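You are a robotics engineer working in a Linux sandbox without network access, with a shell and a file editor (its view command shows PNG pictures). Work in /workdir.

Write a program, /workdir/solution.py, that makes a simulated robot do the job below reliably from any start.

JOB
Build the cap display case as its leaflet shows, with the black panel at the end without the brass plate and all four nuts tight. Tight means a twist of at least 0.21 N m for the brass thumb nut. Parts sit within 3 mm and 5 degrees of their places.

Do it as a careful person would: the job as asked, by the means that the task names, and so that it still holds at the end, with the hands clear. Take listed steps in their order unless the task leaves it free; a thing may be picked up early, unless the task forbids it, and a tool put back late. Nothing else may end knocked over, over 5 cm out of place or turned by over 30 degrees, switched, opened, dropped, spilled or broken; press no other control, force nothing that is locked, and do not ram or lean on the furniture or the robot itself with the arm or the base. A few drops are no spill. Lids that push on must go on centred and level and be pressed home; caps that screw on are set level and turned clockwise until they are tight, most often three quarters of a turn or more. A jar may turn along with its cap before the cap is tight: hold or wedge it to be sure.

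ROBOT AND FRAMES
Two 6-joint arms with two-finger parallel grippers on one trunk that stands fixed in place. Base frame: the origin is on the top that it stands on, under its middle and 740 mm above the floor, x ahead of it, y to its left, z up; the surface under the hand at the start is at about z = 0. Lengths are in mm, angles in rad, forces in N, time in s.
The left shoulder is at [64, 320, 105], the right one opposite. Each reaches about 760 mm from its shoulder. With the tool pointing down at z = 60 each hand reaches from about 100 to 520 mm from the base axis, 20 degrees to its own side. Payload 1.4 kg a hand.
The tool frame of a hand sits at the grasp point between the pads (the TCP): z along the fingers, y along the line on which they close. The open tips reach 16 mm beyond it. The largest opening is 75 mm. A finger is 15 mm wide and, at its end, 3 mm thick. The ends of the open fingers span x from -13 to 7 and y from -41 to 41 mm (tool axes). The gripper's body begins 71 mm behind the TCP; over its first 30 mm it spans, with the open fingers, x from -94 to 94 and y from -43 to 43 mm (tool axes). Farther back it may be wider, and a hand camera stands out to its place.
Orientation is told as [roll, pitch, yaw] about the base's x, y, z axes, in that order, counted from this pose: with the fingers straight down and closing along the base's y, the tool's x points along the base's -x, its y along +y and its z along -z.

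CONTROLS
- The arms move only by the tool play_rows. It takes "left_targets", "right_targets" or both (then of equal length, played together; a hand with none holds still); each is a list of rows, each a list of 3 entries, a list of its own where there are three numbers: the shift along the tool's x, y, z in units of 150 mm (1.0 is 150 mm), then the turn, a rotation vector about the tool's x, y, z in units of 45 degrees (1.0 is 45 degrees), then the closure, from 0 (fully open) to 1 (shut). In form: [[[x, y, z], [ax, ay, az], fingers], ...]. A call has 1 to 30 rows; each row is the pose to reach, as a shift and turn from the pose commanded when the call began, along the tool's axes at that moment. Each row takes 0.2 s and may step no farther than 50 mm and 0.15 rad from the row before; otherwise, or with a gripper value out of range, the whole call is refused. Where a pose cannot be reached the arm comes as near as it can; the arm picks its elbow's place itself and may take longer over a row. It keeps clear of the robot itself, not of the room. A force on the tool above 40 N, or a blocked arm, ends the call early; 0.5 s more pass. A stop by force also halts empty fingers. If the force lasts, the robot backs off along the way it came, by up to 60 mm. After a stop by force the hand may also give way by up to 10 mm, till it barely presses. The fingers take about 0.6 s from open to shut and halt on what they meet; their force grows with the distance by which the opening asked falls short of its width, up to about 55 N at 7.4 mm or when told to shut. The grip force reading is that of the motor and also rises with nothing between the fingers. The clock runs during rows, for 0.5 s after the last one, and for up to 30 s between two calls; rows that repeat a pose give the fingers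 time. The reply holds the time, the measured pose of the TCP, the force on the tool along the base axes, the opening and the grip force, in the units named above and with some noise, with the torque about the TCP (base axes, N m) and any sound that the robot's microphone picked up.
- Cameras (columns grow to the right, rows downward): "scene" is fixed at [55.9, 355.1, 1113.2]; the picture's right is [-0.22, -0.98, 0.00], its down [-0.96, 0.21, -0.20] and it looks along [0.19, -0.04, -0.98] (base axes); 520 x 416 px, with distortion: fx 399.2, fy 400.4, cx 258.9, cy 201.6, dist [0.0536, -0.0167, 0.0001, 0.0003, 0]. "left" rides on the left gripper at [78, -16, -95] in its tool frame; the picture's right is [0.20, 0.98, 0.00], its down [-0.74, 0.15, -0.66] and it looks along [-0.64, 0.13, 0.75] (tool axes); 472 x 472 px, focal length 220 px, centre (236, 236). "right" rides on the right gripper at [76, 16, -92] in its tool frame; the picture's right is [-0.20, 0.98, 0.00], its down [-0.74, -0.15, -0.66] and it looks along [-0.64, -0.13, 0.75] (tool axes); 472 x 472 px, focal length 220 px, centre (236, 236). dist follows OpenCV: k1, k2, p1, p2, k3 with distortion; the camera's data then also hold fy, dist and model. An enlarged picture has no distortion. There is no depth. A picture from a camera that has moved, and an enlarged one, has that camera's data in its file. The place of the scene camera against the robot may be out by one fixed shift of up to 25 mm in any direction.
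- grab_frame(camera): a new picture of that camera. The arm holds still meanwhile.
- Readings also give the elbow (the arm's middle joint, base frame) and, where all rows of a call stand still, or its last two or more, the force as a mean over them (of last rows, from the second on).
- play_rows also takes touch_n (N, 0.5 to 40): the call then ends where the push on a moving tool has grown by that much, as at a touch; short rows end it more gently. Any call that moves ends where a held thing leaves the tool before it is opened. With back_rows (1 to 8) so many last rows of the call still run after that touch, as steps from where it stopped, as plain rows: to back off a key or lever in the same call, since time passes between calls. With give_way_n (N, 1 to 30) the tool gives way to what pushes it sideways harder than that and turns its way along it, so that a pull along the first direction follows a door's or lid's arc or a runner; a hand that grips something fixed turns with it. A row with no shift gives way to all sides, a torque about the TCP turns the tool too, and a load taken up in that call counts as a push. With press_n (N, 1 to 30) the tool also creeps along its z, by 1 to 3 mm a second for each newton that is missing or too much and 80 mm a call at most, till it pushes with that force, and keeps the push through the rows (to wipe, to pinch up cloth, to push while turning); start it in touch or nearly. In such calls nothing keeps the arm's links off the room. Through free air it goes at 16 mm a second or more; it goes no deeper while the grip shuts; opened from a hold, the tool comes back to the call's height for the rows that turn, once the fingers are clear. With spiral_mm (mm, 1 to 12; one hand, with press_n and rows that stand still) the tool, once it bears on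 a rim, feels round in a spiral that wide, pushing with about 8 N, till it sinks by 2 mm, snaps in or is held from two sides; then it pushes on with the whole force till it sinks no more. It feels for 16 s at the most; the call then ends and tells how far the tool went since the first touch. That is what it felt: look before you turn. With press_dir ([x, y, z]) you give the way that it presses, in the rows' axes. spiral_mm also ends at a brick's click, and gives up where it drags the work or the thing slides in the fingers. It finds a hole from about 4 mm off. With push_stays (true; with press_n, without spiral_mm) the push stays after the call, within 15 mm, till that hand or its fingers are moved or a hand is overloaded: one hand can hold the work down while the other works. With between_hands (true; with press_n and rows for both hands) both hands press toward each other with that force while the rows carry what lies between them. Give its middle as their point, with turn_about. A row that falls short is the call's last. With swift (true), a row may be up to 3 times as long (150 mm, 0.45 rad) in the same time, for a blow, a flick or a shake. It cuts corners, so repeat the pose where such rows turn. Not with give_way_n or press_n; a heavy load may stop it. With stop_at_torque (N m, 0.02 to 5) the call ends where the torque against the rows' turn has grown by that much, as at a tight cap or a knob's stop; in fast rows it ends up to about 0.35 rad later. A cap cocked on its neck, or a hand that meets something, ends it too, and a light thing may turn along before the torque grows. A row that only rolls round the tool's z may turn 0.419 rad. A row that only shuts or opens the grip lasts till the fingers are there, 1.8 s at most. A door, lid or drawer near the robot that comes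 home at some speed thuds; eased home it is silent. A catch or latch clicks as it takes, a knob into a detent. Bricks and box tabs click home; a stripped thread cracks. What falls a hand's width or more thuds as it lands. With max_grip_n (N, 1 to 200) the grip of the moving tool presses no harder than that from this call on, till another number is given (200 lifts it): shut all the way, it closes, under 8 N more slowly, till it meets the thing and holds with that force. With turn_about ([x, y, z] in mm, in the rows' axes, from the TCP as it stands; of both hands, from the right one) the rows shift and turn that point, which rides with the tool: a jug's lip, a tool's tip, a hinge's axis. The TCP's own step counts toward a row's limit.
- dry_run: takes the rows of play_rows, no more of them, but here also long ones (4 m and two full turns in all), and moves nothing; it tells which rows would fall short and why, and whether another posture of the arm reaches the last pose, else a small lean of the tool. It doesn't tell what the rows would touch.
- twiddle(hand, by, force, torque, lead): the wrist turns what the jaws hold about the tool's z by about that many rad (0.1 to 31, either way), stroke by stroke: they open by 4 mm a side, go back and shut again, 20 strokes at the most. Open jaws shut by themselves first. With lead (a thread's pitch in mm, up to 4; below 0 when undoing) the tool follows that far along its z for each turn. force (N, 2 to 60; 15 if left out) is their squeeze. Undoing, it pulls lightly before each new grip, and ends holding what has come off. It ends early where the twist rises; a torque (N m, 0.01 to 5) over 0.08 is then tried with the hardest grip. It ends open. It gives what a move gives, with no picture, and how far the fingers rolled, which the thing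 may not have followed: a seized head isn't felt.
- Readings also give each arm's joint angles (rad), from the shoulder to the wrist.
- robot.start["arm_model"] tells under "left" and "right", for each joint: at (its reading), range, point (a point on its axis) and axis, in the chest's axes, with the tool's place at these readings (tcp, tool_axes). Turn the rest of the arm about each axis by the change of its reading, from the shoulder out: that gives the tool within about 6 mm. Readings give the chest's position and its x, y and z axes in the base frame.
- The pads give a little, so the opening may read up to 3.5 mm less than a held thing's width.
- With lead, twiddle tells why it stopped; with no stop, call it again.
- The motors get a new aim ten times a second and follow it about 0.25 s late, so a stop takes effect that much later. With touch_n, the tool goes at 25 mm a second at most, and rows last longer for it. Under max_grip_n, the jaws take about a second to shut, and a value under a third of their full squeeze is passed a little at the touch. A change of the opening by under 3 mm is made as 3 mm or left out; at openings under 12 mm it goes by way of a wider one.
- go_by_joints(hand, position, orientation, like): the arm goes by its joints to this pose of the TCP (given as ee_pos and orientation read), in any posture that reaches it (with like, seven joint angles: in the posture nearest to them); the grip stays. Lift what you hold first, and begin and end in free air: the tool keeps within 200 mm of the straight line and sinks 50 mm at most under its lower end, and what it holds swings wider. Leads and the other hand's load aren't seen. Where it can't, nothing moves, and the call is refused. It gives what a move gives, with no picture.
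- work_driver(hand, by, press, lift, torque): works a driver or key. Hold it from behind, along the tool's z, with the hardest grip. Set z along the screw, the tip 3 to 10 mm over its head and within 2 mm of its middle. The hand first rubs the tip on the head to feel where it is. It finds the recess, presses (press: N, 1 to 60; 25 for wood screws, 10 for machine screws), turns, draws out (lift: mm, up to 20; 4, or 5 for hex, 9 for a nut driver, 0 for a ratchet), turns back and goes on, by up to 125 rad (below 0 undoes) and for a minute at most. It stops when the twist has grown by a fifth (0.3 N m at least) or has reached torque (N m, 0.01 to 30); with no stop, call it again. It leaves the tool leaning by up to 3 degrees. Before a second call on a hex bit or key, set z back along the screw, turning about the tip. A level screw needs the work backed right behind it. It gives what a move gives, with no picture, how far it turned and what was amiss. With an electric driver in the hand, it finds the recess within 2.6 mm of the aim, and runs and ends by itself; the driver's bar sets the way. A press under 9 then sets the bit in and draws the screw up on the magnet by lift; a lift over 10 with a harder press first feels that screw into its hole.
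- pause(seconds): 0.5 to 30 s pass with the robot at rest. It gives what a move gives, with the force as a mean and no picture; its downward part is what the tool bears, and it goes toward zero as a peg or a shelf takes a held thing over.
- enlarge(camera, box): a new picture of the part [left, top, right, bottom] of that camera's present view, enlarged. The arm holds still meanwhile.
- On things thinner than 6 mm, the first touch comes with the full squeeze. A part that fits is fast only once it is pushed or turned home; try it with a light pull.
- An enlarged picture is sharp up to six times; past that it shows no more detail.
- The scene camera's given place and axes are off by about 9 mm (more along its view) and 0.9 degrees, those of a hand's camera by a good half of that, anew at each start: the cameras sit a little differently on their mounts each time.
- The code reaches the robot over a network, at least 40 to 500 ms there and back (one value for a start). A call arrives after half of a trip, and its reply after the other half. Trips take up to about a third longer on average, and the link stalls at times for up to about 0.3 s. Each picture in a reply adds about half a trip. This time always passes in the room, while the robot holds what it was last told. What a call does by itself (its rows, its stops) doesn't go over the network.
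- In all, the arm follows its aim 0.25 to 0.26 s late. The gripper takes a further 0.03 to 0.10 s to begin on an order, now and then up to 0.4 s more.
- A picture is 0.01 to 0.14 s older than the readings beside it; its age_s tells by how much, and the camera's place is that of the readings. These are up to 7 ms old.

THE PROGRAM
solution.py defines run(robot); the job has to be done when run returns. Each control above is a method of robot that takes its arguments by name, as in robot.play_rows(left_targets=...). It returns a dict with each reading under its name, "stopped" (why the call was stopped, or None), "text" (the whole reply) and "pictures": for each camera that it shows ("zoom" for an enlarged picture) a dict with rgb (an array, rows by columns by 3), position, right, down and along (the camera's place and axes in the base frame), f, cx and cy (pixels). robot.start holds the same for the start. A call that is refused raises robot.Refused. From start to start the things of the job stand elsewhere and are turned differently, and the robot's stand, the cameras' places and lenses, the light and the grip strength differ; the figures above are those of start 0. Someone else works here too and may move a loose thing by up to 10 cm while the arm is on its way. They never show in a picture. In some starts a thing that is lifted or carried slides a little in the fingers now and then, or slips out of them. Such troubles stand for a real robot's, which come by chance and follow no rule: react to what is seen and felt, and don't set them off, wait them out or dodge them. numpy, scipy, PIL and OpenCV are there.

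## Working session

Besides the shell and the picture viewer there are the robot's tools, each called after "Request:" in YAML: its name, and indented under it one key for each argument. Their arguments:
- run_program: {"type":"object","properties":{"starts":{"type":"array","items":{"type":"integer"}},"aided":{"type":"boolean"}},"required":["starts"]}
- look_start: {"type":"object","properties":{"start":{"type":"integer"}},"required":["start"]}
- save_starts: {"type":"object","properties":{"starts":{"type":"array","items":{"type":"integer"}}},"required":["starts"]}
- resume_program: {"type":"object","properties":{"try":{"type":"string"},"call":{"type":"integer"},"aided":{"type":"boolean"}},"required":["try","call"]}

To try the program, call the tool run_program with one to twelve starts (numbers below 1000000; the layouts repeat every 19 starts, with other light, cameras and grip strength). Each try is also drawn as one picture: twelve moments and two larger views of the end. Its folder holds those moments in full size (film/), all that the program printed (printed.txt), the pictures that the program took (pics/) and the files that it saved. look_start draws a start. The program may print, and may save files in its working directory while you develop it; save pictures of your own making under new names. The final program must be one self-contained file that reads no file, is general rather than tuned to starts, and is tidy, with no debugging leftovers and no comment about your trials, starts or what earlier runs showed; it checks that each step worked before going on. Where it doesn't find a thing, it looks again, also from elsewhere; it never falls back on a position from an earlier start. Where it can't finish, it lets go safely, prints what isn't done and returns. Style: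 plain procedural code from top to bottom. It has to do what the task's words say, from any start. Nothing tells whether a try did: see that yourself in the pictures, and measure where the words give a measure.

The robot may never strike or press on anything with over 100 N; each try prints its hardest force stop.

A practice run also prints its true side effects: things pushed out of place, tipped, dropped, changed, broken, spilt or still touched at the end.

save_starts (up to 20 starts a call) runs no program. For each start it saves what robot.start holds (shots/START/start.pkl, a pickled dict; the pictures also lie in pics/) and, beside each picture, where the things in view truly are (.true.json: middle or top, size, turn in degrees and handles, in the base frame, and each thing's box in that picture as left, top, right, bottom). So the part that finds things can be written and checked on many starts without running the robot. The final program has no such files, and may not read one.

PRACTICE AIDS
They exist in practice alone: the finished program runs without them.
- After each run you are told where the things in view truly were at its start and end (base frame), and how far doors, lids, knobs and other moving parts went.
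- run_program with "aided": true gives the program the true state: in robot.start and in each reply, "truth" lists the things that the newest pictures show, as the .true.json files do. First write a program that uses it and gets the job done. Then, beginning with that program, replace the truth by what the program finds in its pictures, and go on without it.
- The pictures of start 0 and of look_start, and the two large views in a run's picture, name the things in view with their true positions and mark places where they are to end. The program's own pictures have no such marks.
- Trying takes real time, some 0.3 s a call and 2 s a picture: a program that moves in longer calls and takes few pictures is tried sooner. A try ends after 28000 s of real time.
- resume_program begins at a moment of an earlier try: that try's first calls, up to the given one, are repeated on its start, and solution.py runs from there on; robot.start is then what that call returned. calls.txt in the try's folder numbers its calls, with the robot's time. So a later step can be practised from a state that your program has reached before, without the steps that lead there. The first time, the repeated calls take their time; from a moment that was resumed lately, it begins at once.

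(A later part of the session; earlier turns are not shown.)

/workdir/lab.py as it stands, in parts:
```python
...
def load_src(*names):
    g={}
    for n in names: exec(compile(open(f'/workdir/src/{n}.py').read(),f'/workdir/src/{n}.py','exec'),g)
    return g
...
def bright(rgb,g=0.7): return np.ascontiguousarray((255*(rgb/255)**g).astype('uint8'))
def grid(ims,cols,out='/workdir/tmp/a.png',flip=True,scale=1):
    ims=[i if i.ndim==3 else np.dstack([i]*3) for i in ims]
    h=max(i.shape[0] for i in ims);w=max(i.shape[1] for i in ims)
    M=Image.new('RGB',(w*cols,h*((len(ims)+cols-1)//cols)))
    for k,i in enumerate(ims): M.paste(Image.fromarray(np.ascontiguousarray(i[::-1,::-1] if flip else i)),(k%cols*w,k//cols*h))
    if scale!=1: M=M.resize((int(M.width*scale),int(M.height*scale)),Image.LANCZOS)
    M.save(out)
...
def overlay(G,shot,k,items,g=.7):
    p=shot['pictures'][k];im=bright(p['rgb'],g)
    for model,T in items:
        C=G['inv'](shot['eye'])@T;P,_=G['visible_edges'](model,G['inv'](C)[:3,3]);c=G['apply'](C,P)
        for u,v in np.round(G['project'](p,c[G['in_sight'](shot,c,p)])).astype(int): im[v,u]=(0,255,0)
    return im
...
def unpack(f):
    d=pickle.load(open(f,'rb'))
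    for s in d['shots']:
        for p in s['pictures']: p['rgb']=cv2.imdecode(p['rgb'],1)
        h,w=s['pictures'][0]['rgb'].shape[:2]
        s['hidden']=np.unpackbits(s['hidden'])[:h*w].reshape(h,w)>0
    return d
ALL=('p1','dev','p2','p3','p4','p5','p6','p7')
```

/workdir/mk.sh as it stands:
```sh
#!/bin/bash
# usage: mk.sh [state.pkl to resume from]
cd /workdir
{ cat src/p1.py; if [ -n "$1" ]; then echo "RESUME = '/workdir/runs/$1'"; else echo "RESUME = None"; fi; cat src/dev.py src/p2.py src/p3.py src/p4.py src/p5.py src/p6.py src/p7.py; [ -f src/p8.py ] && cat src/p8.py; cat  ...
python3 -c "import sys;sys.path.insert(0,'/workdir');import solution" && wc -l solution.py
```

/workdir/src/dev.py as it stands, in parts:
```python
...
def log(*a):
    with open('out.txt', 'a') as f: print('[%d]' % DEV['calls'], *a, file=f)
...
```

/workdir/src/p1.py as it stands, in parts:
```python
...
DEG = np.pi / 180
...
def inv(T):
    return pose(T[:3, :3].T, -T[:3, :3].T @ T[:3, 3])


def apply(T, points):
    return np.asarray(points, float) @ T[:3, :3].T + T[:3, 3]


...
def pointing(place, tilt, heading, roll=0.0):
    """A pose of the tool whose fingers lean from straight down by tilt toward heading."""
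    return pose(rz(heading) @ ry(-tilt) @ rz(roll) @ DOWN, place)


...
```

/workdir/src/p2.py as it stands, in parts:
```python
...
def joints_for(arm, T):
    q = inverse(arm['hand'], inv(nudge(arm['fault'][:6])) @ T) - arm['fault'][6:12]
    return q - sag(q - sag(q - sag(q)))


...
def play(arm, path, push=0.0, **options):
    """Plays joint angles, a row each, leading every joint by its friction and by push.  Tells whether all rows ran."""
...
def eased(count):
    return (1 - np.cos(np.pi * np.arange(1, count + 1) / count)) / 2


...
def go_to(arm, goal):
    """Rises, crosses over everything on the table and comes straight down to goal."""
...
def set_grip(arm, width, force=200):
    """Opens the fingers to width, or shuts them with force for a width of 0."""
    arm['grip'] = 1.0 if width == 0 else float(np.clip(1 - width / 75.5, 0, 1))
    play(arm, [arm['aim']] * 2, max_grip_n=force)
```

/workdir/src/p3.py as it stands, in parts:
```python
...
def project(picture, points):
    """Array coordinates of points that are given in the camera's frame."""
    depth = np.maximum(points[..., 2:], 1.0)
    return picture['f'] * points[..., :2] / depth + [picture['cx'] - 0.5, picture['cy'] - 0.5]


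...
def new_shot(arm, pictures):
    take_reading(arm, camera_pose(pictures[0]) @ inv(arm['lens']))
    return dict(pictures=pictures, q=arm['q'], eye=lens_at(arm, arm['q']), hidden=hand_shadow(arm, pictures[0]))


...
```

View /workdir/start0/pics/000_scene.png

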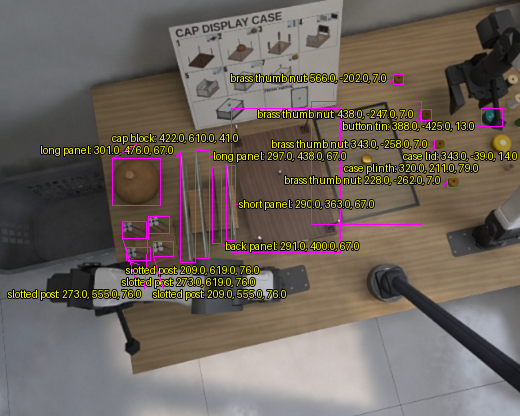

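```bash
cd /workdir && ls runs/016_start0 | head -80; cat runs/016_start0/out.txt | tail -70; cat > tmp/v.py <<'EOF'
import sys; sys.path.insert(0,'/workdir')
from lab import *
G=load_src(*ALL)
K=G['kinds']()
ims=[]
for f in sys.argv[1:]:
    d=unpack(f)
    for s in d['shots']:
        for k in range(len(s['pictures'])):
            ims.append(overlay(G,s,k,[(K[d['kind']]['shape'],d['T'])]) if 'kind' in d else bright(s['pictures'][k]['rgb']))
grid(ims[:12],min(len(ims),3))
EOF
python3 tmp/v.py runs/016_start0/k0424_hover_nut.pkl
```

```text
calls.txt
film
film.png
k0007_over_plinth.pkl
k0086_cal_left.pkl
k0088_scene_plinth.pkl
k0089_over_plinth.pkl
k0171_cal_right.pkl
k0177_over_post.pkl
k0187_locate_post.pkl
k0196_locate_post.pkl
k0206_locate_post.pkl
k0216_locate_post.pkl
k0218_over_cap.pkl
k0228_locate_cap.pkl
k0236_over_long.pkl
k0248_locate_long.pkl
k0260_locate_long.pkl
k0265_over_short.pkl
k0277_locate_short.pkl
k0282_over_black.pkl
k0294_locate_black.pkl
k0299_over_lid.pkl
k0313_locate_lid.pkl
k0318_over_nut.pkl
k0327_locate_nut.pkl
k0336_locate_nut.pkl
k0346_locate_nut.pkl
k0356_locate_nut.pkl
k0361_hover_nut.pkl
k0381_hover_nut.pkl
k0404_hover_nut.pkl
k0424_hover_nut.pkl
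out.txt
pics
printed.txt
settle.pkl
solution.py
state1.pkl
state2.pkl
[0] STEP 0 getting ready
[86] cal left [0.87 0.44] [304. 232.] 0.0 [314.67 210.8   -0.34] [-0.   -0.02  0.   -0.    0.   -2.7 ]
[88] scene plinth [303.  232.1  -1.1] d [ 0.4  0.3 -0.1] [-11.8  21.2  -1.1] yaw -0.4 lean [ 0.3 -0.4] agree 0.85 err[ 11. -21.]
[171] cal right [0.88 0.7 ] [316. 208.] 0.0 [332.6  211.89  -0.6 ] [ 0.   -0.01  0.   -0.   -0.    0.79]
[171] CHECKPOINT 1 real 139 s
[171] STEP 1 finding the parts
[187] locate post [267.  554.3 140.2] d [ 0.2 -0.1  0.1] [ 0.8 -0.7  0.2] yaw 0.1 lean [-0.1 -0.2] agree 0.82 err[3. 1.]
[196] locate post [202.9 554.1 139.8] d [0.1 0.2 0.2] [ 0.4 -0.9 -0.2] yaw 0.2 lean [ 0.2 -0.1] agree 0.92 err[3. 1.]
[206] locate post [202.9 617.7 140.1] d [ 0.2  0.  -1.2] [ 0.4 -1.   0.1] yaw -1.2 lean [ 0.  -0.2] agree 0.86 err[3. 1.]
[216] locate post [266.8 618.4 139.7] d [ 0.1 -0.1  0.6] [ 0.5 -1.6 -0.3] yaw 0.6 lean [-0.1 -0.1] agree 0.89 err[3. 1.]
[228] locate cap block [416.3 610.1   1.5] d [ 0.  0. -1.] [ 4.3 -1.9  1.5] yaw -1.0 lean [ 0. -0.] agree 0.71 err[ 3. -1.]
[248] locate long panel [290.  435.1 127.1] d [0.8 0.1 0.2] [-1.   0.   0.1] yaw -4.8 lean [ 0.1 -0.8] agree 0.73 err[3. 2.]
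[260] locate long panel [292.5 472.7 127. ] d [ 1.2 -0.1 -0.3] [-4.5 -0.2  0. ] yaw -5.3 lean [-0.2 -1.2] agree 0.68 err[5. 2.]
[277] locate short panel [282.3 359.2 128. ] d [ 0.8 -0.2  0.5] [ 0.3 -0.4  1. ] yaw -5.3 lean [-0.3 -0.8] agree 0.73 err[3. 3.]
[294] locate black panel [297.5 393.8 126.8] d [ 0.6 -0.3  0.3] [-0.7 -1.9 -0.2] yaw -5.4 lean [-0.3 -0.6] agree 0.57 err[-11.   6.]
[294] bright [1.79 1.93 2.01 0.36]
[313] locate lid [339.2 -39.5   0.2] d [-0.1  0.1  0.2] [1.2 0.5 0.2] yaw 0.7 lean [0.1 0.1] agree 0.72 err[-3.  0.]
[327] locate nut [ 223.8 -262.6    0.6] d [-0.  -0.   0.1] [-0.2  1.4  0.6] yaw 0.1 lean [-0.  0.] agree 0.69 err[-4.  1.]
[336] locate nut [ 338.4 -258.5    1. ] d [ 0.  -0.  -2.5] [ 0.4 -0.5  1. ] yaw -2.5 lean [-0. -0.] agree 0.77 err[-3.  0.]
[346] locate nut [ 433.  -247.5    1.6] d [-0.  -0.  -0.3] [-1.   0.5  1.6] yaw -0.3 lean [-0.  0.] agree 0.82 err[-3. -0.]
[356] locate nut [ 563.4 -201.8   -1. ] d [ 0.  -0.   0.1] [ 1.4  0.2 -1. ] yaw 0.1 lean [-0. -0.] agree 0.83 err[-5. -2.]
[356] CHECKPOINT 2 real 297 s
[356] STEP 2 nuts to lid
[356] grasp nut 0.30 tilt 0
[361] hover nut [ 223.5 -261.7    0.6] d [ 0. -0.  0.] [-0.3  0.9  0. ] yaw 0.1 lean [-0.  0.] agree 0.69 err[-4.  0.]
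[364] gripped 26.4 [ 0.14  0.11 -0.1  -0.58 -0.63  0.17]
[365] lifted [-0.36 -0.29 -1.68] [-1.  -0.8 -1.5] 26.4
[371] lower 7.0 [[-1.6, 0.5, 7.0]] [0.6 0.5 0.1] 26.4
[372] lower -0.9 [[-1.7, 0.3, -0.9]] [-0.4  0.3  4.7] 26.4
[375] grasp nut 0.30 tilt 0
[381] hover nut [ 338.5 -257.9    1. ] d [-0. -0.  0.] [0.1 0.6 0. ] yaw -2.5 lean [-0. -0.] agree 0.72 err[-4. -0.]
[386] gripped 26.7 [-0.16  0.19  0.02  0.63 -0.14  2.37]
[387] lifted [-0.99  0.53 -4.48] [-0.5 -0.4 -1.4] 26.7
[393] lower 6.6 [[-0.7, 0.0, 6.6]] [-0.3  0.  -0.3] 26.7
[394] lower -2.3 [[-0.4, -0.5, -2.3]] [-0.2 -0.2  2.7] 26.7
[397] grasp nut 0.30 tilt 0
[404] hover nut [ 433.6 -247.6    1.6] d [-0.  0.  0.] [ 0.7 -0.   0. ] yaw -0.3 lean [-0.  0.] agree 0.75 err[-4. -0.]
[408] gripped 26.0 [ 0.03 -0.23 -0.06  0.68  0.19  0.09]
[409] lifted [-0.69  0.9  -5.5 ] [ 0.4  0.  -1.6] 26.0
[414] lower 8.7 [[1.1, -1.1, 8.7]] [ 0.5 -0.1 -0.3] 26.0
[415] lower 0.5 [[1.3, -1.0, 0.5]] [ 0.7 -0.3  5.4] 26.0
[418] grasp nut 0.28 tilt 20
[424] hover nut [ 563.2 -201.4   -1. ] d [-0. -0.  0.] [-0.2  0.4 -0. ] yaw 0.1 lean [-0. -0.] agree 0.02 err[-5. -2.]
[424] TROUBLE the nut is no longer in its place
```

View /workdir/tmp/a.png

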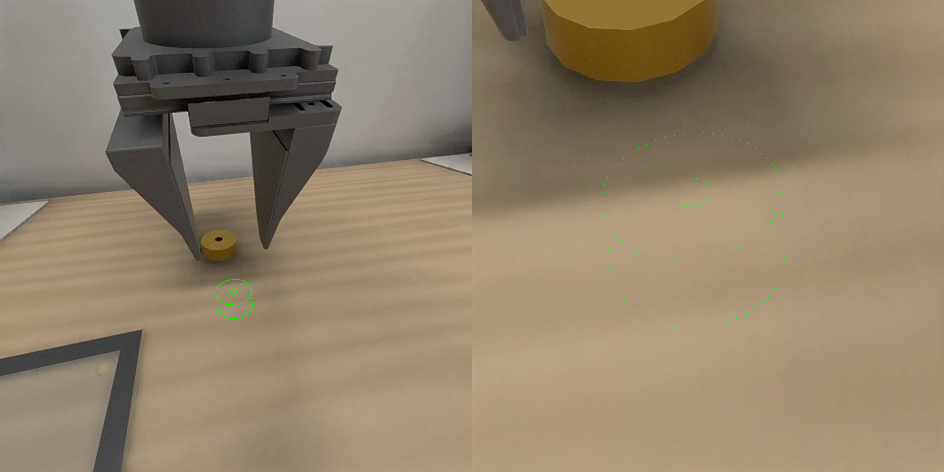

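```bash
cd /workdir; cat runs/016_start0/printed.txt; tail -12 runs/016_start0/calls.txt; ls runs/016_start0/pics | tail -6; cat > tmp/t.py <<'EOF'
import sys; sys.path.insert(0,'/workdir')
from lab import *
G=load_src(*ALL)
d=unpack('runs/016_start0/k0424_hover_nut.pkl')
s=d['shots'][0]
print(s['q'], s['eye'], d['T'])
for p in s['pictures']: print({k:v for k,v in p.items() if k!='rgb'})
p=s['pictures'][0]
u,v=471-218,471-239
ray=s['eye'][:3,:3]@np.array([(u-p['cx'])/p['f'],(v-p['cy'])/p['f'],1]); o=s['eye'][:3,3]
print(o+ray*(14-o[2])/ray[2])
EOF
python3 tmp/t.py
```

```text
Not done: nuts to lid, as the nut is no longer in its place.
calls 424 real 358
413 630.2 s play_rows
414 631.4 s play_rows
415 633.3 s play_rows
416 634.3 s play_rows
417 635.6 s play_rows
418 637.4 s play_rows
419 638.7 s play_rows
420 640.9 s play_rows
421 646.4 s play_rows
422 648.0 s play_rows
423 648.2 s grab_frame
424 648.4 s enlarge
448_zoom.json
448_zoom.png
468_right.json
468_right.png
469_zoom.json
469_zoom.png
[ 0.19  0.94  0.71  1.2  -0.07 -0.19] [[   0.19    0.46    0.87  438.06]
 [   0.98   -0.16   -0.13 -187.51]
 [   0.07    0.87   -0.48  130.  ]
 [   0.      0.      0.      1.  ]] [[   1.     -0.     -0.    563.2 ]
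 [   0.      1.     -0.   -201.38]
 [   0.      0.      1.     -0.99]
 [   0.      0.      0.      1.  ]]
{'position': array([ 461.9, -187.7,  127.3]), 'right': array([0.2 , 0.98, 0.05]), 'down': array([ 0.5 , -0.15,  0.85]), 'along': array([ 0.84, -0.14, -0.52]), 'f': 219.5, 'cx': 236.0, 'cy': 236.0, 'age_s': 0.067}
{'position': array([ 462. , -187.7,  128. ]), 'right': array([0.2 , 0.98, 0.05]), 'down': array([ 0.5 , -0.15,  0.85]), 'along': array([ 0.84, -0.14, -0.52]), 'f': 1102.1, 'cx': 241.0, 'cy': 557.4, 'age_s': 0.077}
[ 643.11 -200.41   14.  ]
```

View /workdir/runs/016_start0/film.png

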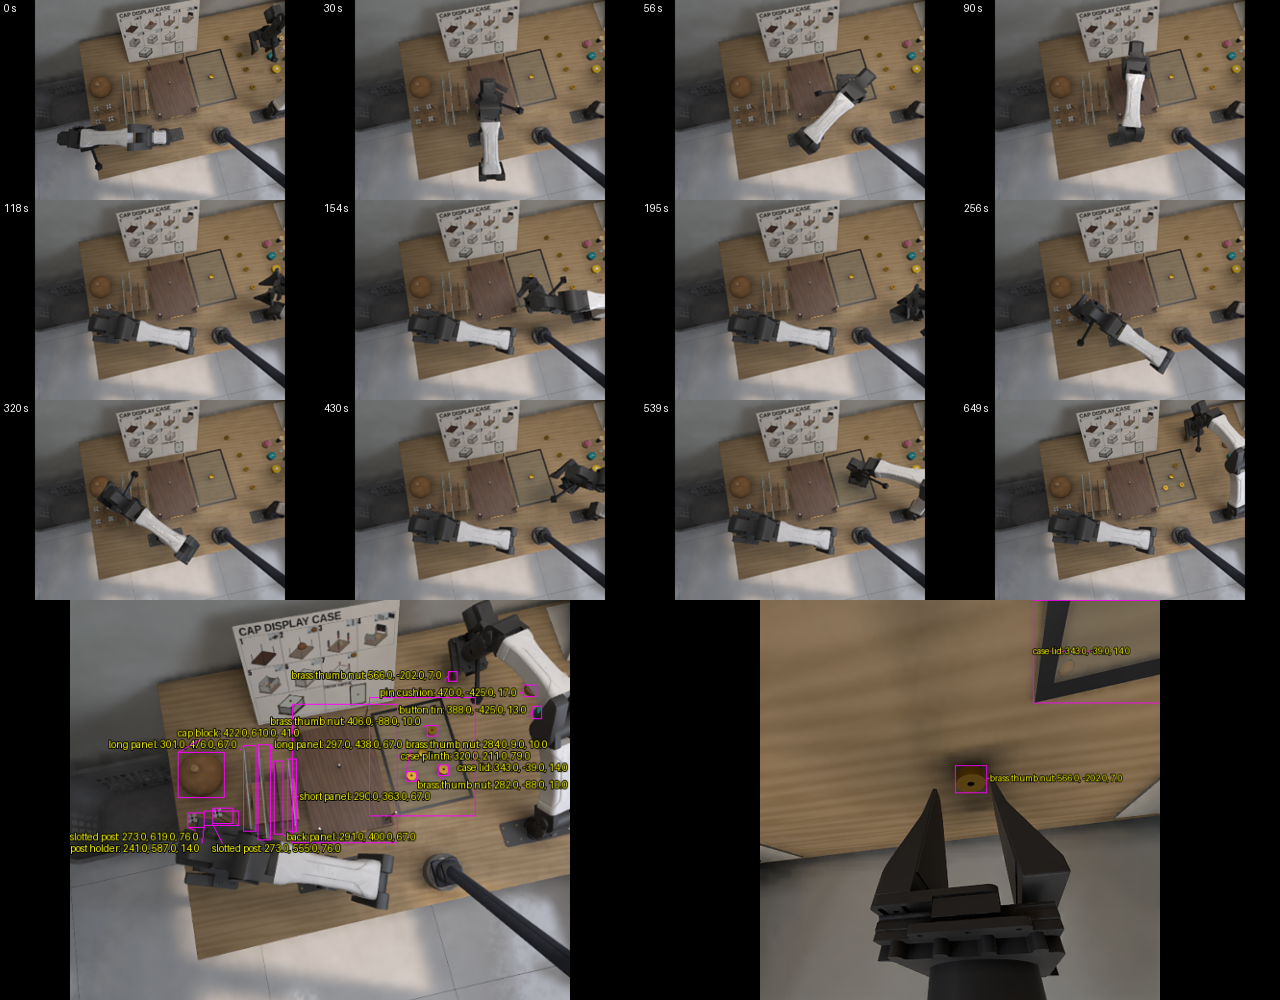

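```bash
cd /workdir && cat > solution.py <<'EOF'
import numpy as np, cv2
def run(robot):
    def show(r):
        print(r['t'], r['right_ee_pos'], r['right_orientation'], r['right_joint angles'], r['right_ft_force'], r.get('stopped'))
    show(robot.start); print(robot.start['text'][:900])
    for k in range(6):
        r = robot.grab_frame(camera='right')
        p = r['pictures']['right']
        t = [x for x in r.get('truth', []) if 'nut' in x['name']]
        print(p['position'], p['along'], p['age_s'], [(x['centre'], x.get('box')) for x in t])
        show(robot.pause(seconds=0.5))
EOF
```

```text
(no output)
```

Request:
resume_program:
  try: "016_start0"
  call: 422
  aided: true

```text
start 0: the program ran to its end; ended at 656 s after 12 calls; force stops 0; side effects: none; picture: runs/017_start0/film.png
truly, at the start (base frame, mm): case plinth middle [320.0, 211.0, 79.0], turned -90.0 degrees; slotted post middle [209.0, 619.0, 76.0], turned -90.0 degrees; slotted post middle [273.0, 619.0, 76.0], turned -90.0 degrees; slotted post middle [209.0, 555.0, 76.0], turned -90.0 degrees; slotted post middle [273.0, 555.0, 76.0], turned -90.0 degrees; short panel middle [290.0, 363.0, 67.0], turned -5.0 degrees; back panel middle [291.0, 400.0, 67.0], turned -6.0 degrees; long panel middle [297.0, 438.0, 67.0], turned -5.0 degrees; long panel middle [301.0, 476.0, 67.0], turned -5.0 degrees; cap block middle [422.0, 610.0, 41.0], turned -149.0 degrees; case lid middle [343.0, -39.0, 14.0], turned -89.0 degrees; brass thumb nut middle [228.0, -262.0, 7.0], turned 114.0 degrees; brass thumb nut middle [343.0, -258.0, 7.0], turned 48.0 degrees; brass thumb nut middle [566.0, -202.0, 7.0], turned -19.0 degrees; brass thumb nut middle [438.0, -247.0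, 7.0], turned -150.0 degrees; button tin middle [388.0, -425.0, 13.0], turned -90.0 degrees
truly, at the end (base frame, mm): case plinth middle [320.0, 211.0, 79.0], turned -90.0 degrees; slotted post middle [209.0, 619.0, 76.0], turned -90.0 degrees; slotted post middle [273.0, 619.0, 76.0], turned -90.0 degrees; slotted post middle [209.0, 555.0, 76.0], turned -90.0 degrees; slotted post middle [273.0, 555.0, 76.0], turned -90.0 degrees; short panel middle [290.0, 363.0, 67.0], turned -5.0 degrees; back panel middle [291.0, 400.0, 67.0], turned -6.0 degrees; long panel middle [297.0, 438.0, 67.0], turned -5.0 degrees; long panel middle [301.0, 476.0, 67.0], turned -5.0 degrees; cap block middle [422.0, 610.0, 41.0], turned -149.0 degrees; case lid middle [343.0, -39.0, 14.0], turned -89.0 degrees; brass thumb nut middle [282.0, -88.0, 10.0], turned 115.0 degrees; brass thumb nut middle [284.0, 9.0, 10.0], turned 51.0 degrees; brass thumb nut middle [566.0, -202.0, 7.0], turned -19.0 degrees; brass thumb nut middle [406.0, -88.0, 10.0], turned -134.0 degrees; pin cushion middle [470.0, -425.0, 17.0], turned -90.0 degrees
037, -0.572, 1.156]
left_ft_force: [0.1, 0.6, 0.5]
left_wrist_torque: [-0.02, 0.01, 0.0]
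left_gripper_width: 75.0
left_grasp_force: 0.1
left_joint angles: [-1.168, -0.325, 0.0, 1.527, 1.367, 1.6, -0.01]
left_elbow: [35.1, 240.9, 355.0]
right_ee_pos: [566.3, -204.6, 64.7]
right_orientation: [-0.005, -0.326, -0.007]
right_ft_force: [-5.0, -1.0, -2.0]
right_wrist_torque: [0.01, -0.02, 0.02]
right_gripper_width: 41.9
right_grasp_force: 0.1
right_joint angles: [0.192, 0.935, 0.0, 0.696, 1.19, 1.639, 0.188]
right_elbow: [288.0, -256.0, 261.8]
right joints allow a turn about the tool's z of: [1.92, -2.269]
chest position: [-0.1, 0.1, 104.9]
chest axes: [[1.0, 0.0, 0.0], [0.0, 1.0, 0.0], [0.0, 0.0, 1.0]]
[ 461.8 -187.8  127.4] [ 0.8402 -0.1448 -0.5225] 0.067 [([282.0, -88.0, 10.0], None), ([284.0, 9.0, 10.0], None), ([566.0, -202.0, 7.0], None), ([406.0, -88.0, 10.0], None)]
649.4 [564.3, -205.0, 64.8] [-0.007, -0.319, -0.005] [0.192, 0.935, 0.0, 0.695, 1.199, 1.639, 0.188] [-3.6, -0.8, -0.8] None
[ 463.  -187.2  129.4] [ 0.8452 -0.1439 -0.5147] 0.085 [([282.0, -88.0, 10.0], None), ([284.0, 9.0, 10.0], None), ([566.0, -202.0, 7.0], None), ([406.0, -88.0, 10.0], None)]
650.7 [564.4, -204.9, 64.9] [-0.007, -0.319, -0.005] [0.192, 0.935, 0.0, 0.693, 1.201, 1.639, 0.188] [-3.6, -0.9, -1.1] None
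[ 463.1 -187.2  129.4] [ 0.8454 -0.1439 -0.5145] 0.093 [([282.0, -88.0, 10.0], None), ([284.0, 9.0, 10.0], None), ([566.0, -202.0, 7.0], None), ([406.0, -88.0, 10.0], None)]
652.1 [564.5, -204.9, 64.9] [-0.007, -0.319, -0.005] [0.192, 0.935, 0.0, 0.693, 1.201, 1.639, 0.188] [-4.1, -1.5, -0.1] None
[ 463.1 -187.2  129.4] [ 0.8455 -0.1439 -0.5143] 0.068 [([282.0, -88.0, 10.0], None), ([284.0, 9.0, 10.0], None), ([566.0, -202.0, 7.0], None), ([406.0, -88.0, 10.0], None)]
653.4 [564.5, -204.9, 64.9] [-0.007, -0.319, -0.005] [0.192, 0.935, 0.0, 0.693, 1.201, 1.639, 0.188] [-3.9, -1.7, -2.4] None
[ 463.2 -187.2  129.4] [ 0.8456 -0.1439 -0.5141] 0.076 [([282.0, -88.0, 10.0], None), ([284.0, 9.0, 10.0], None), ([566.0, -202.0, 7.0], None), ([406.0, -88.0, 10.0], None)]
654.7 [564.6, -204.9, 65.0] [-0.007, -0.319, -0.005] [0.192, 0.937, 0.0, 0.693, 1.201, 1.639, 0.188] [-4.4, -1.5, -0.7] None
[ 463.2 -187.2  129.4] [ 0.8457 -0.1439 -0.514 ] 0.064 [([282.0, -88.0, 10.0], None), ([284.0, 9.0, 10.0], None), ([566.0, -202.0, 7.0], None), ([406.0, -88.0, 10.0], None)]
656.1 [564.7, -204.9, 65.0] [-0.007, -0.319, -0.005] [0.192, 0.937, 0.0, 0.691, 1.201, 1.641, 0.188] [-3.6, -1.1, -1.0] None
```

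```bash
cd /workdir && ls runs/017_start0/pics | head -30; cat > tmp/t.py <<'EOF'
import sys; sys.path.insert(0,'/workdir')
from lab import *
fs=sorted(glob.glob('runs/017_start0/pics/*right.png'))[-6:]
grid([bright(np.array(Image.open(f).convert('RGB'))) for f in fs],3,scale=0.8)
EOF
python3 tmp/t.py
```

```text
469_right.json
469_right.png
471_right.json
471_right.png
473_right.json
473_right.png
475_right.json
475_right.png
477_right.json
477_right.png
479_right.json
479_right.png
```

View /workdir/tmp/a.png

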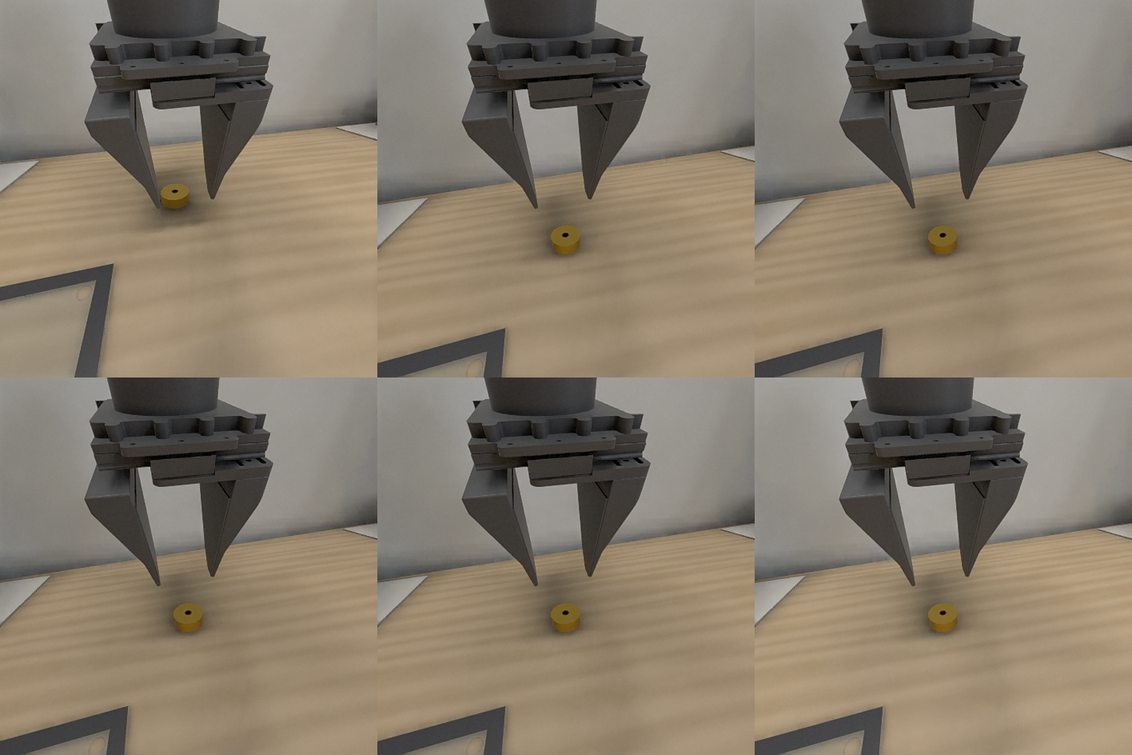

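```bash
cd /workdir && cat > tmp/t.py <<'EOF'
import sys; sys.path.insert(0,'/workdir')
from lab import *
from scipy.optimize import least_squares
G=load_src(*ALL)
fs=sorted(glob.glob('runs/017_start0/pics/*right.png'))
a,b=[bright(np.array(Image.open(f).convert('RGB'))) for f in fs[:2]]
grid([cv2.resize(x,None,fx=1.5,fy=1.5,interpolation=cv2.INTER_CUBIC) for x in (a,b)],2)
import json
for f in fs[:2]: print(open(f.replace('.png','.json')).read()[:600])
EOF
python3 tmp/t.py; grep -n "42[0-4] " runs/016_start0/calls.txt; cat runs/017_start0/calls.txt | tail -16
```

```text
{"position": [461.8, -187.8, 127.4], "right": [0.2018, 0.978, 0.0535], "down": [0.5033, -0.1504, 0.851], "along": [0.8402, -0.1448, -0.5225], "f": 219.5, "cx": 236.0, "cy": 236.0, "age_s": 0.067}
{"position": [463.0, -187.2, 129.4], "right": [0.2012, 0.9779, 0.0571], "down": [0.4951, -0.1518, 0.8556], "along": [0.8452, -0.1439, -0.5147], "f": 219.5, "cx": 236.0, "cy": 236.0, "age_s": 0.085}
420:420 640.9 s play_rows
421:421 646.4 s play_rows
422:422 648.0 s play_rows
423:423 648.2 s grab_frame
424:424 648.4 s enlarge
419 638.7 s play_rows
420 640.9 s play_rows
421 646.4 s play_rows
422 648.0 s play_rows
423 648.2 s grab_frame
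424 649.4 s pause
425 649.5 s grab_frame
426 650.7 s pause
427 650.9 s grab_frame
428 652.1 s pause
429 652.2 s grab_frame
430 653.4 s pause
431 653.5 s grab_frame
432 654.7 s pause
433 654.9 s grab_frame
434 656.1 s pause
```

View /workdir/tmp/a.png

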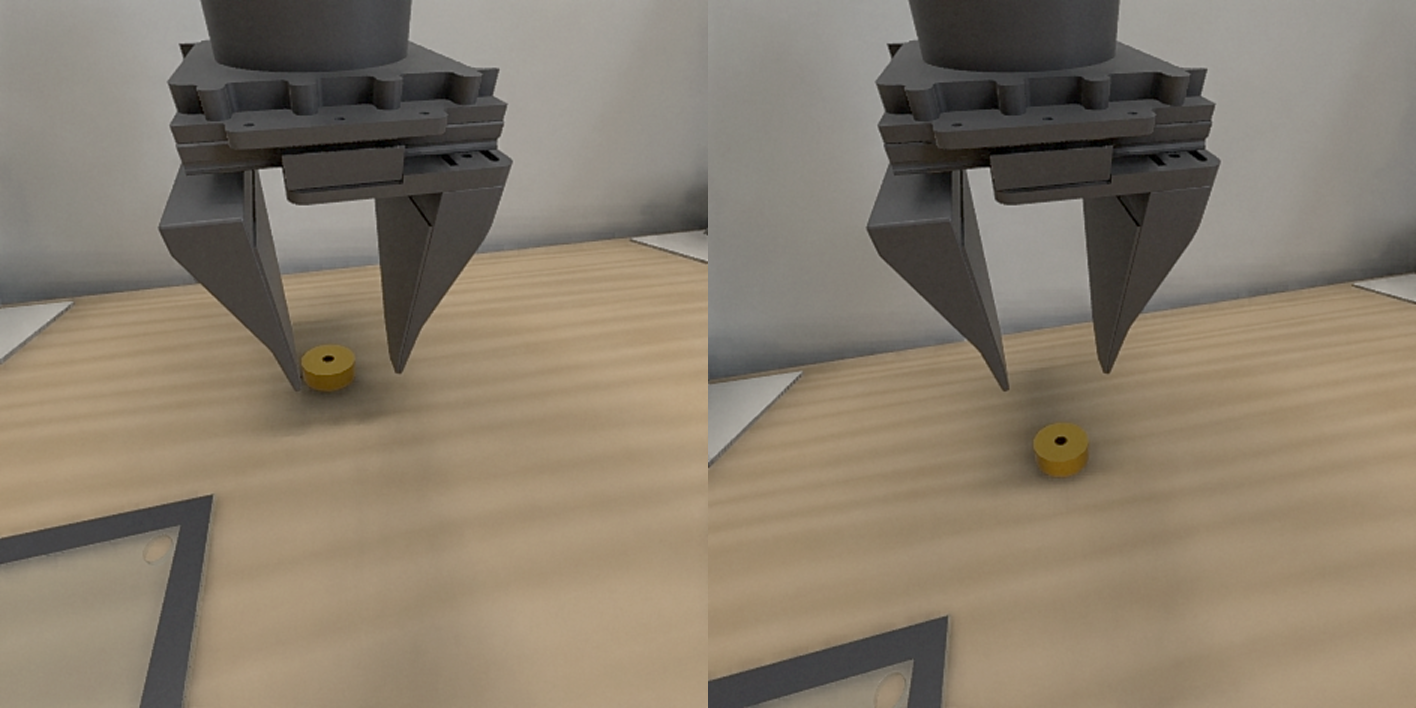

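```bash
cd /workdir && cat > solution.py <<'EOF'
import numpy as np, cv2
def run(robot):
    for k in range(14):
        r = robot.grab_frame(camera='right')
        p = r['pictures']['right']
        im = p['rgb'].astype(float)
        m = (im[..., 1] > 2.2 * im[..., 2] + 10)
        v, u = np.nonzero(m)
        print(r.get('t'), p['position'], p['along'], p['age_s'], u.mean().round(1), v.mean().round(1), len(u))
EOF
```

```text
(no output)
```

Request:
resume_program:
  try: "016_start0"
  call: 422

```text
start 0: the program ran to its end; ended at 651 s after 14 calls; force stops 0; side effects: none; picture: runs/018_start0/film.png
truly, at the start (base frame, mm): case plinth middle [320.0, 211.0, 79.0], turned -90.0 degrees; slotted post middle [209.0, 619.0, 76.0], turned -90.0 degrees; slotted post middle [273.0, 619.0, 76.0], turned -90.0 degrees; slotted post middle [209.0, 555.0, 76.0], turned -90.0 degrees; slotted post middle [273.0, 555.0, 76.0], turned -90.0 degrees; short panel middle [290.0, 363.0, 67.0], turned -5.0 degrees; back panel middle [291.0, 400.0, 67.0], turned -6.0 degrees; long panel middle [297.0, 438.0, 67.0], turned -5.0 degrees; long panel middle [301.0, 476.0, 67.0], turned -5.0 degrees; cap block middle [422.0, 610.0, 41.0], turned -149.0 degrees; case lid middle [343.0, -39.0, 14.0], turned -89.0 degrees; brass thumb nut middle [228.0, -262.0, 7.0], turned 114.0 degrees; brass thumb nut middle [343.0, -258.0, 7.0], turned 48.0 degrees; brass thumb nut middle [566.0, -202.0, 7.0], turned -19.0 degrees; brass thumb nut middle [438.0, -247.0, 7.0], turned -150.0 degrees; button tin middle [388.0, -425.0, 13.0], turned -90.0 degrees
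truly, at the end (base frame, mm): case plinth middle [320.0, 211.0, 79.0], turned -90.0 degrees; slotted post middle [209.0, 619.0, 76.0], turned -90.0 degrees; slotted post middle [273.0, 619.0, 76.0], turned -90.0 degrees; slotted post middle [209.0, 555.0, 76.0], turned -90.0 degrees; slotted post middle [273.0, 555.0, 76.0], turned -90.0 degrees; short panel middle [290.0, 363.0, 67.0], turned -5.0 degrees; back panel middle [291.0, 400.0, 67.0], turned -6.0 degrees; long panel middle [297.0, 438.0, 67.0], turned -5.0 degrees; long panel middle [301.0, 476.0, 67.0], turned -5.0 degrees; cap block middle [422.0, 610.0, 41.0], turned -149.0 degrees; case lid middle [343.0, -39.0, 14.0], turned -89.0 degrees; brass thumb nut middle [282.0, -88.0, 10.0], turned 115.0 degrees; brass thumb nut middle [284.0, 9.0, 10.0], turned 51.0 degrees; brass thumb nut middle [566.0, -202.0, 7.0], turned -19.0 degrees; brass thumb nut middle [406.0, -88.0, 10.0], turned -134.0 degrees; pin cushion middle [470.0, -425.0, 17.0], turned -90.0 degrees
None [ 461.8 -187.8  127.4] [ 0.8402 -0.1448 -0.5225] 0.067 252.1 225.8 764
None [ 462.1 -187.6  127.8] [ 0.8413 -0.1448 -0.5208] 0.087 250.0 217.4 785
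None [ 462.1 -187.6  127.8] [ 0.8412 -0.1448 -0.521 ] 0.078 246.7 207.3 815
None [ 462.  -187.6  127.7] [ 0.841  -0.1448 -0.5213] 0.088 243.8 197.5 856
None [ 462.1 -187.6  127.7] [ 0.8412 -0.1448 -0.521 ] 0.065 240.0 185.4 887
None [ 462.6 -187.3  128.9] [ 0.844  -0.1442 -0.5165] 0.065 236.9 175.5 934
None [ 463.  -187.2  129.4] [ 0.8451 -0.1439 -0.5149] 0.075 235.7 171.5 947
None [ 463.  -187.2  129.4] [ 0.8451 -0.1439 -0.5148] 0.085 235.5 171.4 953
None [ 463.  -187.2  129.4] [ 0.8452 -0.1439 -0.5148] 0.096 235.6 171.4 953
None [ 463.  -187.2  129.4] [ 0.8452 -0.1439 -0.5148] 0.072 235.5 171.4 948
None [ 463.  -187.2  129.4] [ 0.8452 -0.1439 -0.5148] 0.073 235.6 171.3 950
None [ 463.  -187.2  129.4] [ 0.8452 -0.1439 -0.5147] 0.073 235.6 171.3 947
None [ 463.  -187.2  129.4] [ 0.8452 -0.1439 -0.5147] 0.073 235.6 171.2 956
None [ 463.1 -187.2  129.4] [ 0.8453 -0.1439 -0.5147] 0.083 235.5 171.3 945
```

```bash
cd /workdir && cat > solution.py <<'EOF'
import numpy as np, cv2
def run(robot):
    r = robot.start
    print({k: r[k] for k in r if k.startswith('right')})
    robot.enlarge(camera='scene', box=[330, 0, 520, 190])
    for k in range(16):
        r = robot.grab_frame(camera='right')
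        p = r['pictures']['right']
        im = p['rgb'].astype(float)
        m = (im[..., 1] > 2.2 * im[..., 2] + 10)
        v, u = np.nonzero(m)
        print(p['position'], p['along'], u.mean().round(1), v.mean().round(1), len(u))
    robot.enlarge(camera='scene', box=[330, 0, 520, 190])
    r = robot.pause(seconds=0.5)
    print({k: r[k] for k in r if k.startswith('right')})
EOF
```

```text
(no output)
```

Request:
resume_program:
  try: "016_start0"
  call: 421

```text
start 0: the program ran to its end; ended at 651 s after 19 calls; force stops 0; side effects: none; picture: runs/019_start0/film.png
truly, at the start (base frame, mm): case plinth middle [320.0, 211.0, 79.0], turned -90.0 degrees; slotted post middle [209.0, 619.0, 76.0], turned -90.0 degrees; slotted post middle [273.0, 619.0, 76.0], turned -90.0 degrees; slotted post middle [209.0, 555.0, 76.0], turned -90.0 degrees; slotted post middle [273.0, 555.0, 76.0], turned -90.0 degrees; short panel middle [290.0, 363.0, 67.0], turned -5.0 degrees; back panel middle [291.0, 400.0, 67.0], turned -6.0 degrees; long panel middle [297.0, 438.0, 67.0], turned -5.0 degrees; long panel middle [301.0, 476.0, 67.0], turned -5.0 degrees; cap block middle [422.0, 610.0, 41.0], turned -149.0 degrees; case lid middle [343.0, -39.0, 14.0], turned -89.0 degrees; brass thumb nut middle [228.0, -262.0, 7.0], turned 114.0 degrees; brass thumb nut middle [343.0, -258.0, 7.0], turned 48.0 degrees; brass thumb nut middle [566.0, -202.0, 7.0], turned -19.0 degrees; brass thumb nut middle [438.0, -247.0, 7.0], turned -150.0 degrees; button tin middle [388.0, -425.0, 13.0], turned -90.0 degrees
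truly, at the end (base frame, mm): case plinth middle [320.0, 211.0, 79.0], turned -90.0 degrees; slotted post middle [209.0, 619.0, 76.0], turned -90.0 degrees; slotted post middle [273.0, 619.0, 76.0], turned -90.0 degrees; slotted post middle [209.0, 555.0, 76.0], turned -90.0 degrees; slotted post middle [273.0, 555.0, 76.0], turned -90.0 degrees; short panel middle [290.0, 363.0, 67.0], turned -5.0 degrees; back panel middle [291.0, 400.0, 67.0], turned -6.0 degrees; long panel middle [297.0, 438.0, 67.0], turned -5.0 degrees; long panel middle [301.0, 476.0, 67.0], turned -5.0 degrees; cap block middle [422.0, 610.0, 41.0], turned -149.0 degrees; case lid middle [343.0, -39.0, 14.0], turned -89.0 degrees; brass thumb nut middle [282.0, -88.0, 10.0], turned 115.0 degrees; brass thumb nut middle [284.0, 9.0, 10.0], turned 51.0 degrees; brass thumb nut middle [566.0, -202.0, 7.0], turned -19.0 degrees; brass thumb nut middle [406.0, -88.0, 10.0], turned -134.0 degrees; pin cushion middle [470.0, -425.0, 17.0], turned -90.0 degrees
{'right_ee_pos': [565.4, -206.2, 91.8], 'right_orientation': [-0.007, -0.314, -0.009], 'right_ft_force': [0.0, 0.2, 0.0], 'right_wrist_torque': [0.0, 0.03, 0.0], 'right_gripper_width': 41.9, 'right_grasp_force': 0.1, 'right_joint angles': [0.188, 1.073, 0.0, 0.318, 1.443, 1.639, 0.188], 'right_elbow': [307.0, -253.0, 230.8], "right joints allow a turn about the tool's z of": [1.92, -2.269]}
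[ 464.9 -188.1  157.2] [ 0.8465 -0.1451 -0.5122] 228.2 132.7 920
[ 464.9 -188.3  157. ] [ 0.8459 -0.1455 -0.513 ] 232.3 145.3 876
[ 464.7 -188.2  155.9] [ 0.8436 -0.146  -0.5167] 234.0 150.7 854
[ 464.7 -188.2  155.9] [ 0.8436 -0.146  -0.5168] 234.1 150.7 860
[ 464.7 -188.2  155.8] [ 0.8435 -0.1461 -0.5168] 234.1 150.8 850
[ 464.7 -188.3  155.8] [ 0.8435 -0.1461 -0.5169] 234.1 150.8 855
[ 464.7 -188.3  155.8] [ 0.8435 -0.1461 -0.517 ] 234.1 150.8 854
[ 464.7 -188.3  155.8] [ 0.8434 -0.1461 -0.517 ] 234.2 150.7 856
[ 464.7 -188.3  155.8] [ 0.8434 -0.1461 -0.5171] 234.1 150.8 856
[ 464.7 -188.3  155.7] [ 0.8434 -0.1461 -0.5171] 234.2 150.8 858
[ 464.7 -188.3  155.7] [ 0.8433 -0.1462 -0.5172] 234.3 150.9 852
[ 464.7 -188.3  155.7] [ 0.8433 -0.1462 -0.5172] 234.2 150.9 854
[ 464.7 -188.3  155.7] [ 0.8433 -0.1462 -0.5173] 234.2 151.0 854
[ 464.7 -188.3  155.7] [ 0.8432 -0.1462 -0.5173] 234.3 151.0 859
[ 464.7 -188.3  155.7] [ 0.8432 -0.1462 -0.5174] 234.3 151.1 861
[ 464.7 -188.3  155.6] [ 0.8432 -0.1462 -0.5174] 234.3 151.1 855
{'right_ee_pos': [565.8, -206.4, 91.0], 'right_orientation': [-0.009, -0.316, -0.009], 'right_ft_force': [-0.3, -0.4, 0.5], 'right_mean force': [0.03, 0.06, 0.79], 'right_wrist_torque': [-0.01, 0.04, -0.02], 'right_gripper_width': 41.9, 'right_grasp_force': 0.0, 'right_joint angles': [0.188, 1.073, 0.0, 0.321, 1.44, 1.639, 0.188], 'right_elbow': [307.0, -253.0, 230.8]}
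```

```bash
cd /workdir && cat > src/e2.py <<'EOF'
def series(arm, tag):
    out = []
    for k in range(5):
        p = arm['robot'].grab_frame(camera='right')['pictures']['right']
        im = p['rgb'].astype(float)
        shot = new_shot(arm, [p])
        u0, v0 = project(p, apply(inv(shot['eye']), np.array([563.2, -201.4, 7])))
        m = (im[..., 1] > 2.2 * im[..., 2] + 10) & (abs(np.arange(472) - u0) < 50)[None] & (abs(np.arange(472) - v0) < 90)[:, None]
        v, u = np.nonzero(m)
        out.append(v.mean() - v0)
    log(tag, arm['q'], np.array(out))
def exp(job):
    arm = job['right']
    set_grip(arm, 60)
    G = lambda z, tilt=20, x=563: pointing((x, -201, z), tilt * DEG, 0.0)
    go_to(arm, G(50, 35, 520)); series(arm, 'start')
    for rows in (3, 10):
        for name, T in (('nonsing up', G(150, 35, 500)), ('nonsing down', G(50, 35, 520)), ('far', G(50, 35, 580)), ('near', G(60, 35, 470)), ('back', G(50, 35, 520))):
            a, b = arm['aim'], joints_for(arm, T)
            play(arm, [a + p * (b - a) for p in eased(rows)] + [b]); series(arm, '%s %d' % (name, rows))
    for rows in (4, 20):
        for name, T in (('q2 .7', G(62, 20, 546)), ('q2 .5', G(80, 20, 546)), ('q2 .7', G(62, 20, 546)), ('q2 .3', G(90, 20, 546)), ('q2 .7', G(62, 20, 546))):
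            a, b = arm['aim'], joints_for(arm, T)
            if np.isnan(b[0]): log('nan', name); continue
            play(arm, [a + p * (b - a) for p in eased(rows)] + [b]); series(arm, '%s %d' % (name, rows))
STEPS = STEPS[:2] + [('exp', exp)]
EOF
./mk.sh 016_start0/state2.pkl; cat src/e2.py >> solution.py
```

```text
1322 solution.py
```

Request:
resume_program:
  try: "016_start0"
  call: 356

```text
start 0: the program ran to its end; ended at 599 s after 129 calls; force stops 0; side effects: none; picture: runs/020_start0/film.png
truly, at the start (base frame, mm): case plinth middle [320.0, 211.0, 79.0], turned -90.0 degrees; slotted post middle [209.0, 619.0, 76.0], turned -90.0 degrees; slotted post middle [273.0, 619.0, 76.0], turned -90.0 degrees; slotted post middle [209.0, 555.0, 76.0], turned -90.0 degrees; slotted post middle [273.0, 555.0, 76.0], turned -90.0 degrees; short panel middle [290.0, 363.0, 67.0], turned -5.0 degrees; back panel middle [291.0, 400.0, 67.0], turned -6.0 degrees; long panel middle [297.0, 438.0, 67.0], turned -5.0 degrees; long panel middle [301.0, 476.0, 67.0], turned -5.0 degrees; cap block middle [422.0, 610.0, 41.0], turned -149.0 degrees; case lid middle [343.0, -39.0, 14.0], turned -89.0 degrees; brass thumb nut middle [228.0, -262.0, 7.0], turned 114.0 degrees; brass thumb nut middle [343.0, -258.0, 7.0], turned 48.0 degrees; brass thumb nut middle [566.0, -202.0, 7.0], turned -19.0 degrees; brass thumb nut middle [438.0, -247.0, 7.0], turned -150.0 degrees; button tin middle [388.0, -425.0, 13.0], turned -90.0 degrees
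truly, at the end (base frame, mm): case plinth middle [320.0, 211.0, 79.0], turned -90.0 degrees; slotted post middle [209.0, 619.0, 76.0], turned -90.0 degrees; slotted post middle [273.0, 619.0, 76.0], turned -90.0 degrees; slotted post middle [209.0, 555.0, 76.0], turned -90.0 degrees; slotted post middle [273.0, 555.0, 76.0], turned -90.0 degrees; short panel middle [290.0, 363.0, 67.0], turned -5.0 degrees; back panel middle [291.0, 400.0, 67.0], turned -6.0 degrees; long panel middle [297.0, 438.0, 67.0], turned -5.0 degrees; long panel middle [301.0, 476.0, 67.0], turned -5.0 degrees; cap block middle [422.0, 610.0, 41.0], turned -149.0 degrees; case lid middle [343.0, -39.0, 14.0], turned -89.0 degrees; brass thumb nut middle [228.0, -262.0, 7.0], turned 114.0 degrees; brass thumb nut middle [343.0, -258.0, 7.0], turned 48.0 degrees; brass thumb nut middle [566.0, -202.0, 7.0], turned -19.0 degrees; brass thumb nut middle [438.0, -247.0, 7.0], turned -150.0 degrees; pin cushion middle [470.0, -425.0, 17.0], turned -90.0 degrees
calls 485 real 189
```

```bash
cd /workdir && cat runs/020_start0/out.txt
```

```text
[356] STEP 2 exp
[365] start [ 0.23  0.49  1.58  0.52 -0.13 -0.2 ] [-3.49 -3.31 -3.35 -3.48 -3.45]
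[371] nonsing up 3 [ 0.25  0.4   1.34  0.87 -0.14 -0.21] [0.14 0.15 0.18 0.08 0.17]
[377] nonsing down 3 [ 0.23  0.49  1.58  0.53 -0.14 -0.2 ] [-3.47 -3.8  -3.73 -3.79 -3.8 ]
[383] far 3 [ 0.2   0.72  1.21  0.66 -0.12 -0.18] [-0.34 -0.21 -0.27 -0.24 -0.22]
[389] near 3 [ 0.27  0.32  1.8   0.49 -0.15 -0.23] [-1.74 -1.17 -1.9  -1.91 -1.89]
[395] back 3 [ 0.24  0.49  1.59  0.52 -0.14 -0.2 ] [-3.19 -3.2  -3.11 -3.08 -3.14]
[401] nonsing up 10 [ 0.24  0.39  1.34  0.87 -0.14 -0.21] [0.46 0.45 0.46 0.53 0.5 ]
[407] nonsing down 10 [ 0.24  0.49  1.58  0.53 -0.14 -0.2 ] [-3.35 -3.6  -3.52 -3.54 -3.37]
[413] far 10 [ 0.2   0.73  1.19  0.67 -0.12 -0.18] [-0.38 -0.52 -0.68 -0.66 -0.65]
[419] near 10 [ 0.26  0.32  1.81  0.48 -0.15 -0.23] [-1.82 -1.88 -1.96 -1.81 -1.84]
[425] back 10 [ 0.23  0.49  1.58  0.52 -0.13 -0.2 ] [-3.33 -3.41 -3.44 -3.23 -3.24]
[431] q2 .7 4 [ 0.2   0.87  0.82  1.15 -0.07 -0.2 ] [0.75 0.71 0.84 0.74 0.77]
[437] q2 .5 4 [ 0.2   0.89  0.71  1.24 -0.07 -0.2 ] [1.12 1.18 1.23 1.16 1.72]
[443] q2 .7 4 [ 0.2   0.88  0.82  1.16 -0.07 -0.19] [1.15 1.16 1.14 1.16 1.23]
[449] q2 .3 4 [ 0.2   0.92  0.61  1.32 -0.07 -0.19] [2.36 2.4  2.39 2.39 2.42]
[455] q2 .7 4 [ 0.2   0.89  0.81  1.16 -0.06 -0.19] [1.06 0.92 0.98 0.96 0.97]
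[461] q2 .7 20 [ 0.2   0.89  0.81  1.16 -0.06 -0.19] [0.98 0.94 0.92 0.96 0.91]
[467] q2 .5 20 [ 0.2   0.91  0.7   1.25 -0.06 -0.19] [1.29 1.32 1.25 1.34 1.32]
[473] q2 .7 20 [ 0.2   0.88  0.83  1.15 -0.06 -0.19] [0.75 0.73 0.72 0.68 0.74]
[479] q2 .3 20 [ 0.2   0.92  0.63  1.3  -0.06 -0.19] [2.13 2.07 2.06 2.15 2.17]
[485] q2 .7 20 [ 0.2   0.88  0.82  1.16 -0.06 -0.19] [1.2  1.26 1.3  1.23 1.25]
[485] CHECKPOINT 3 real 189 s
```

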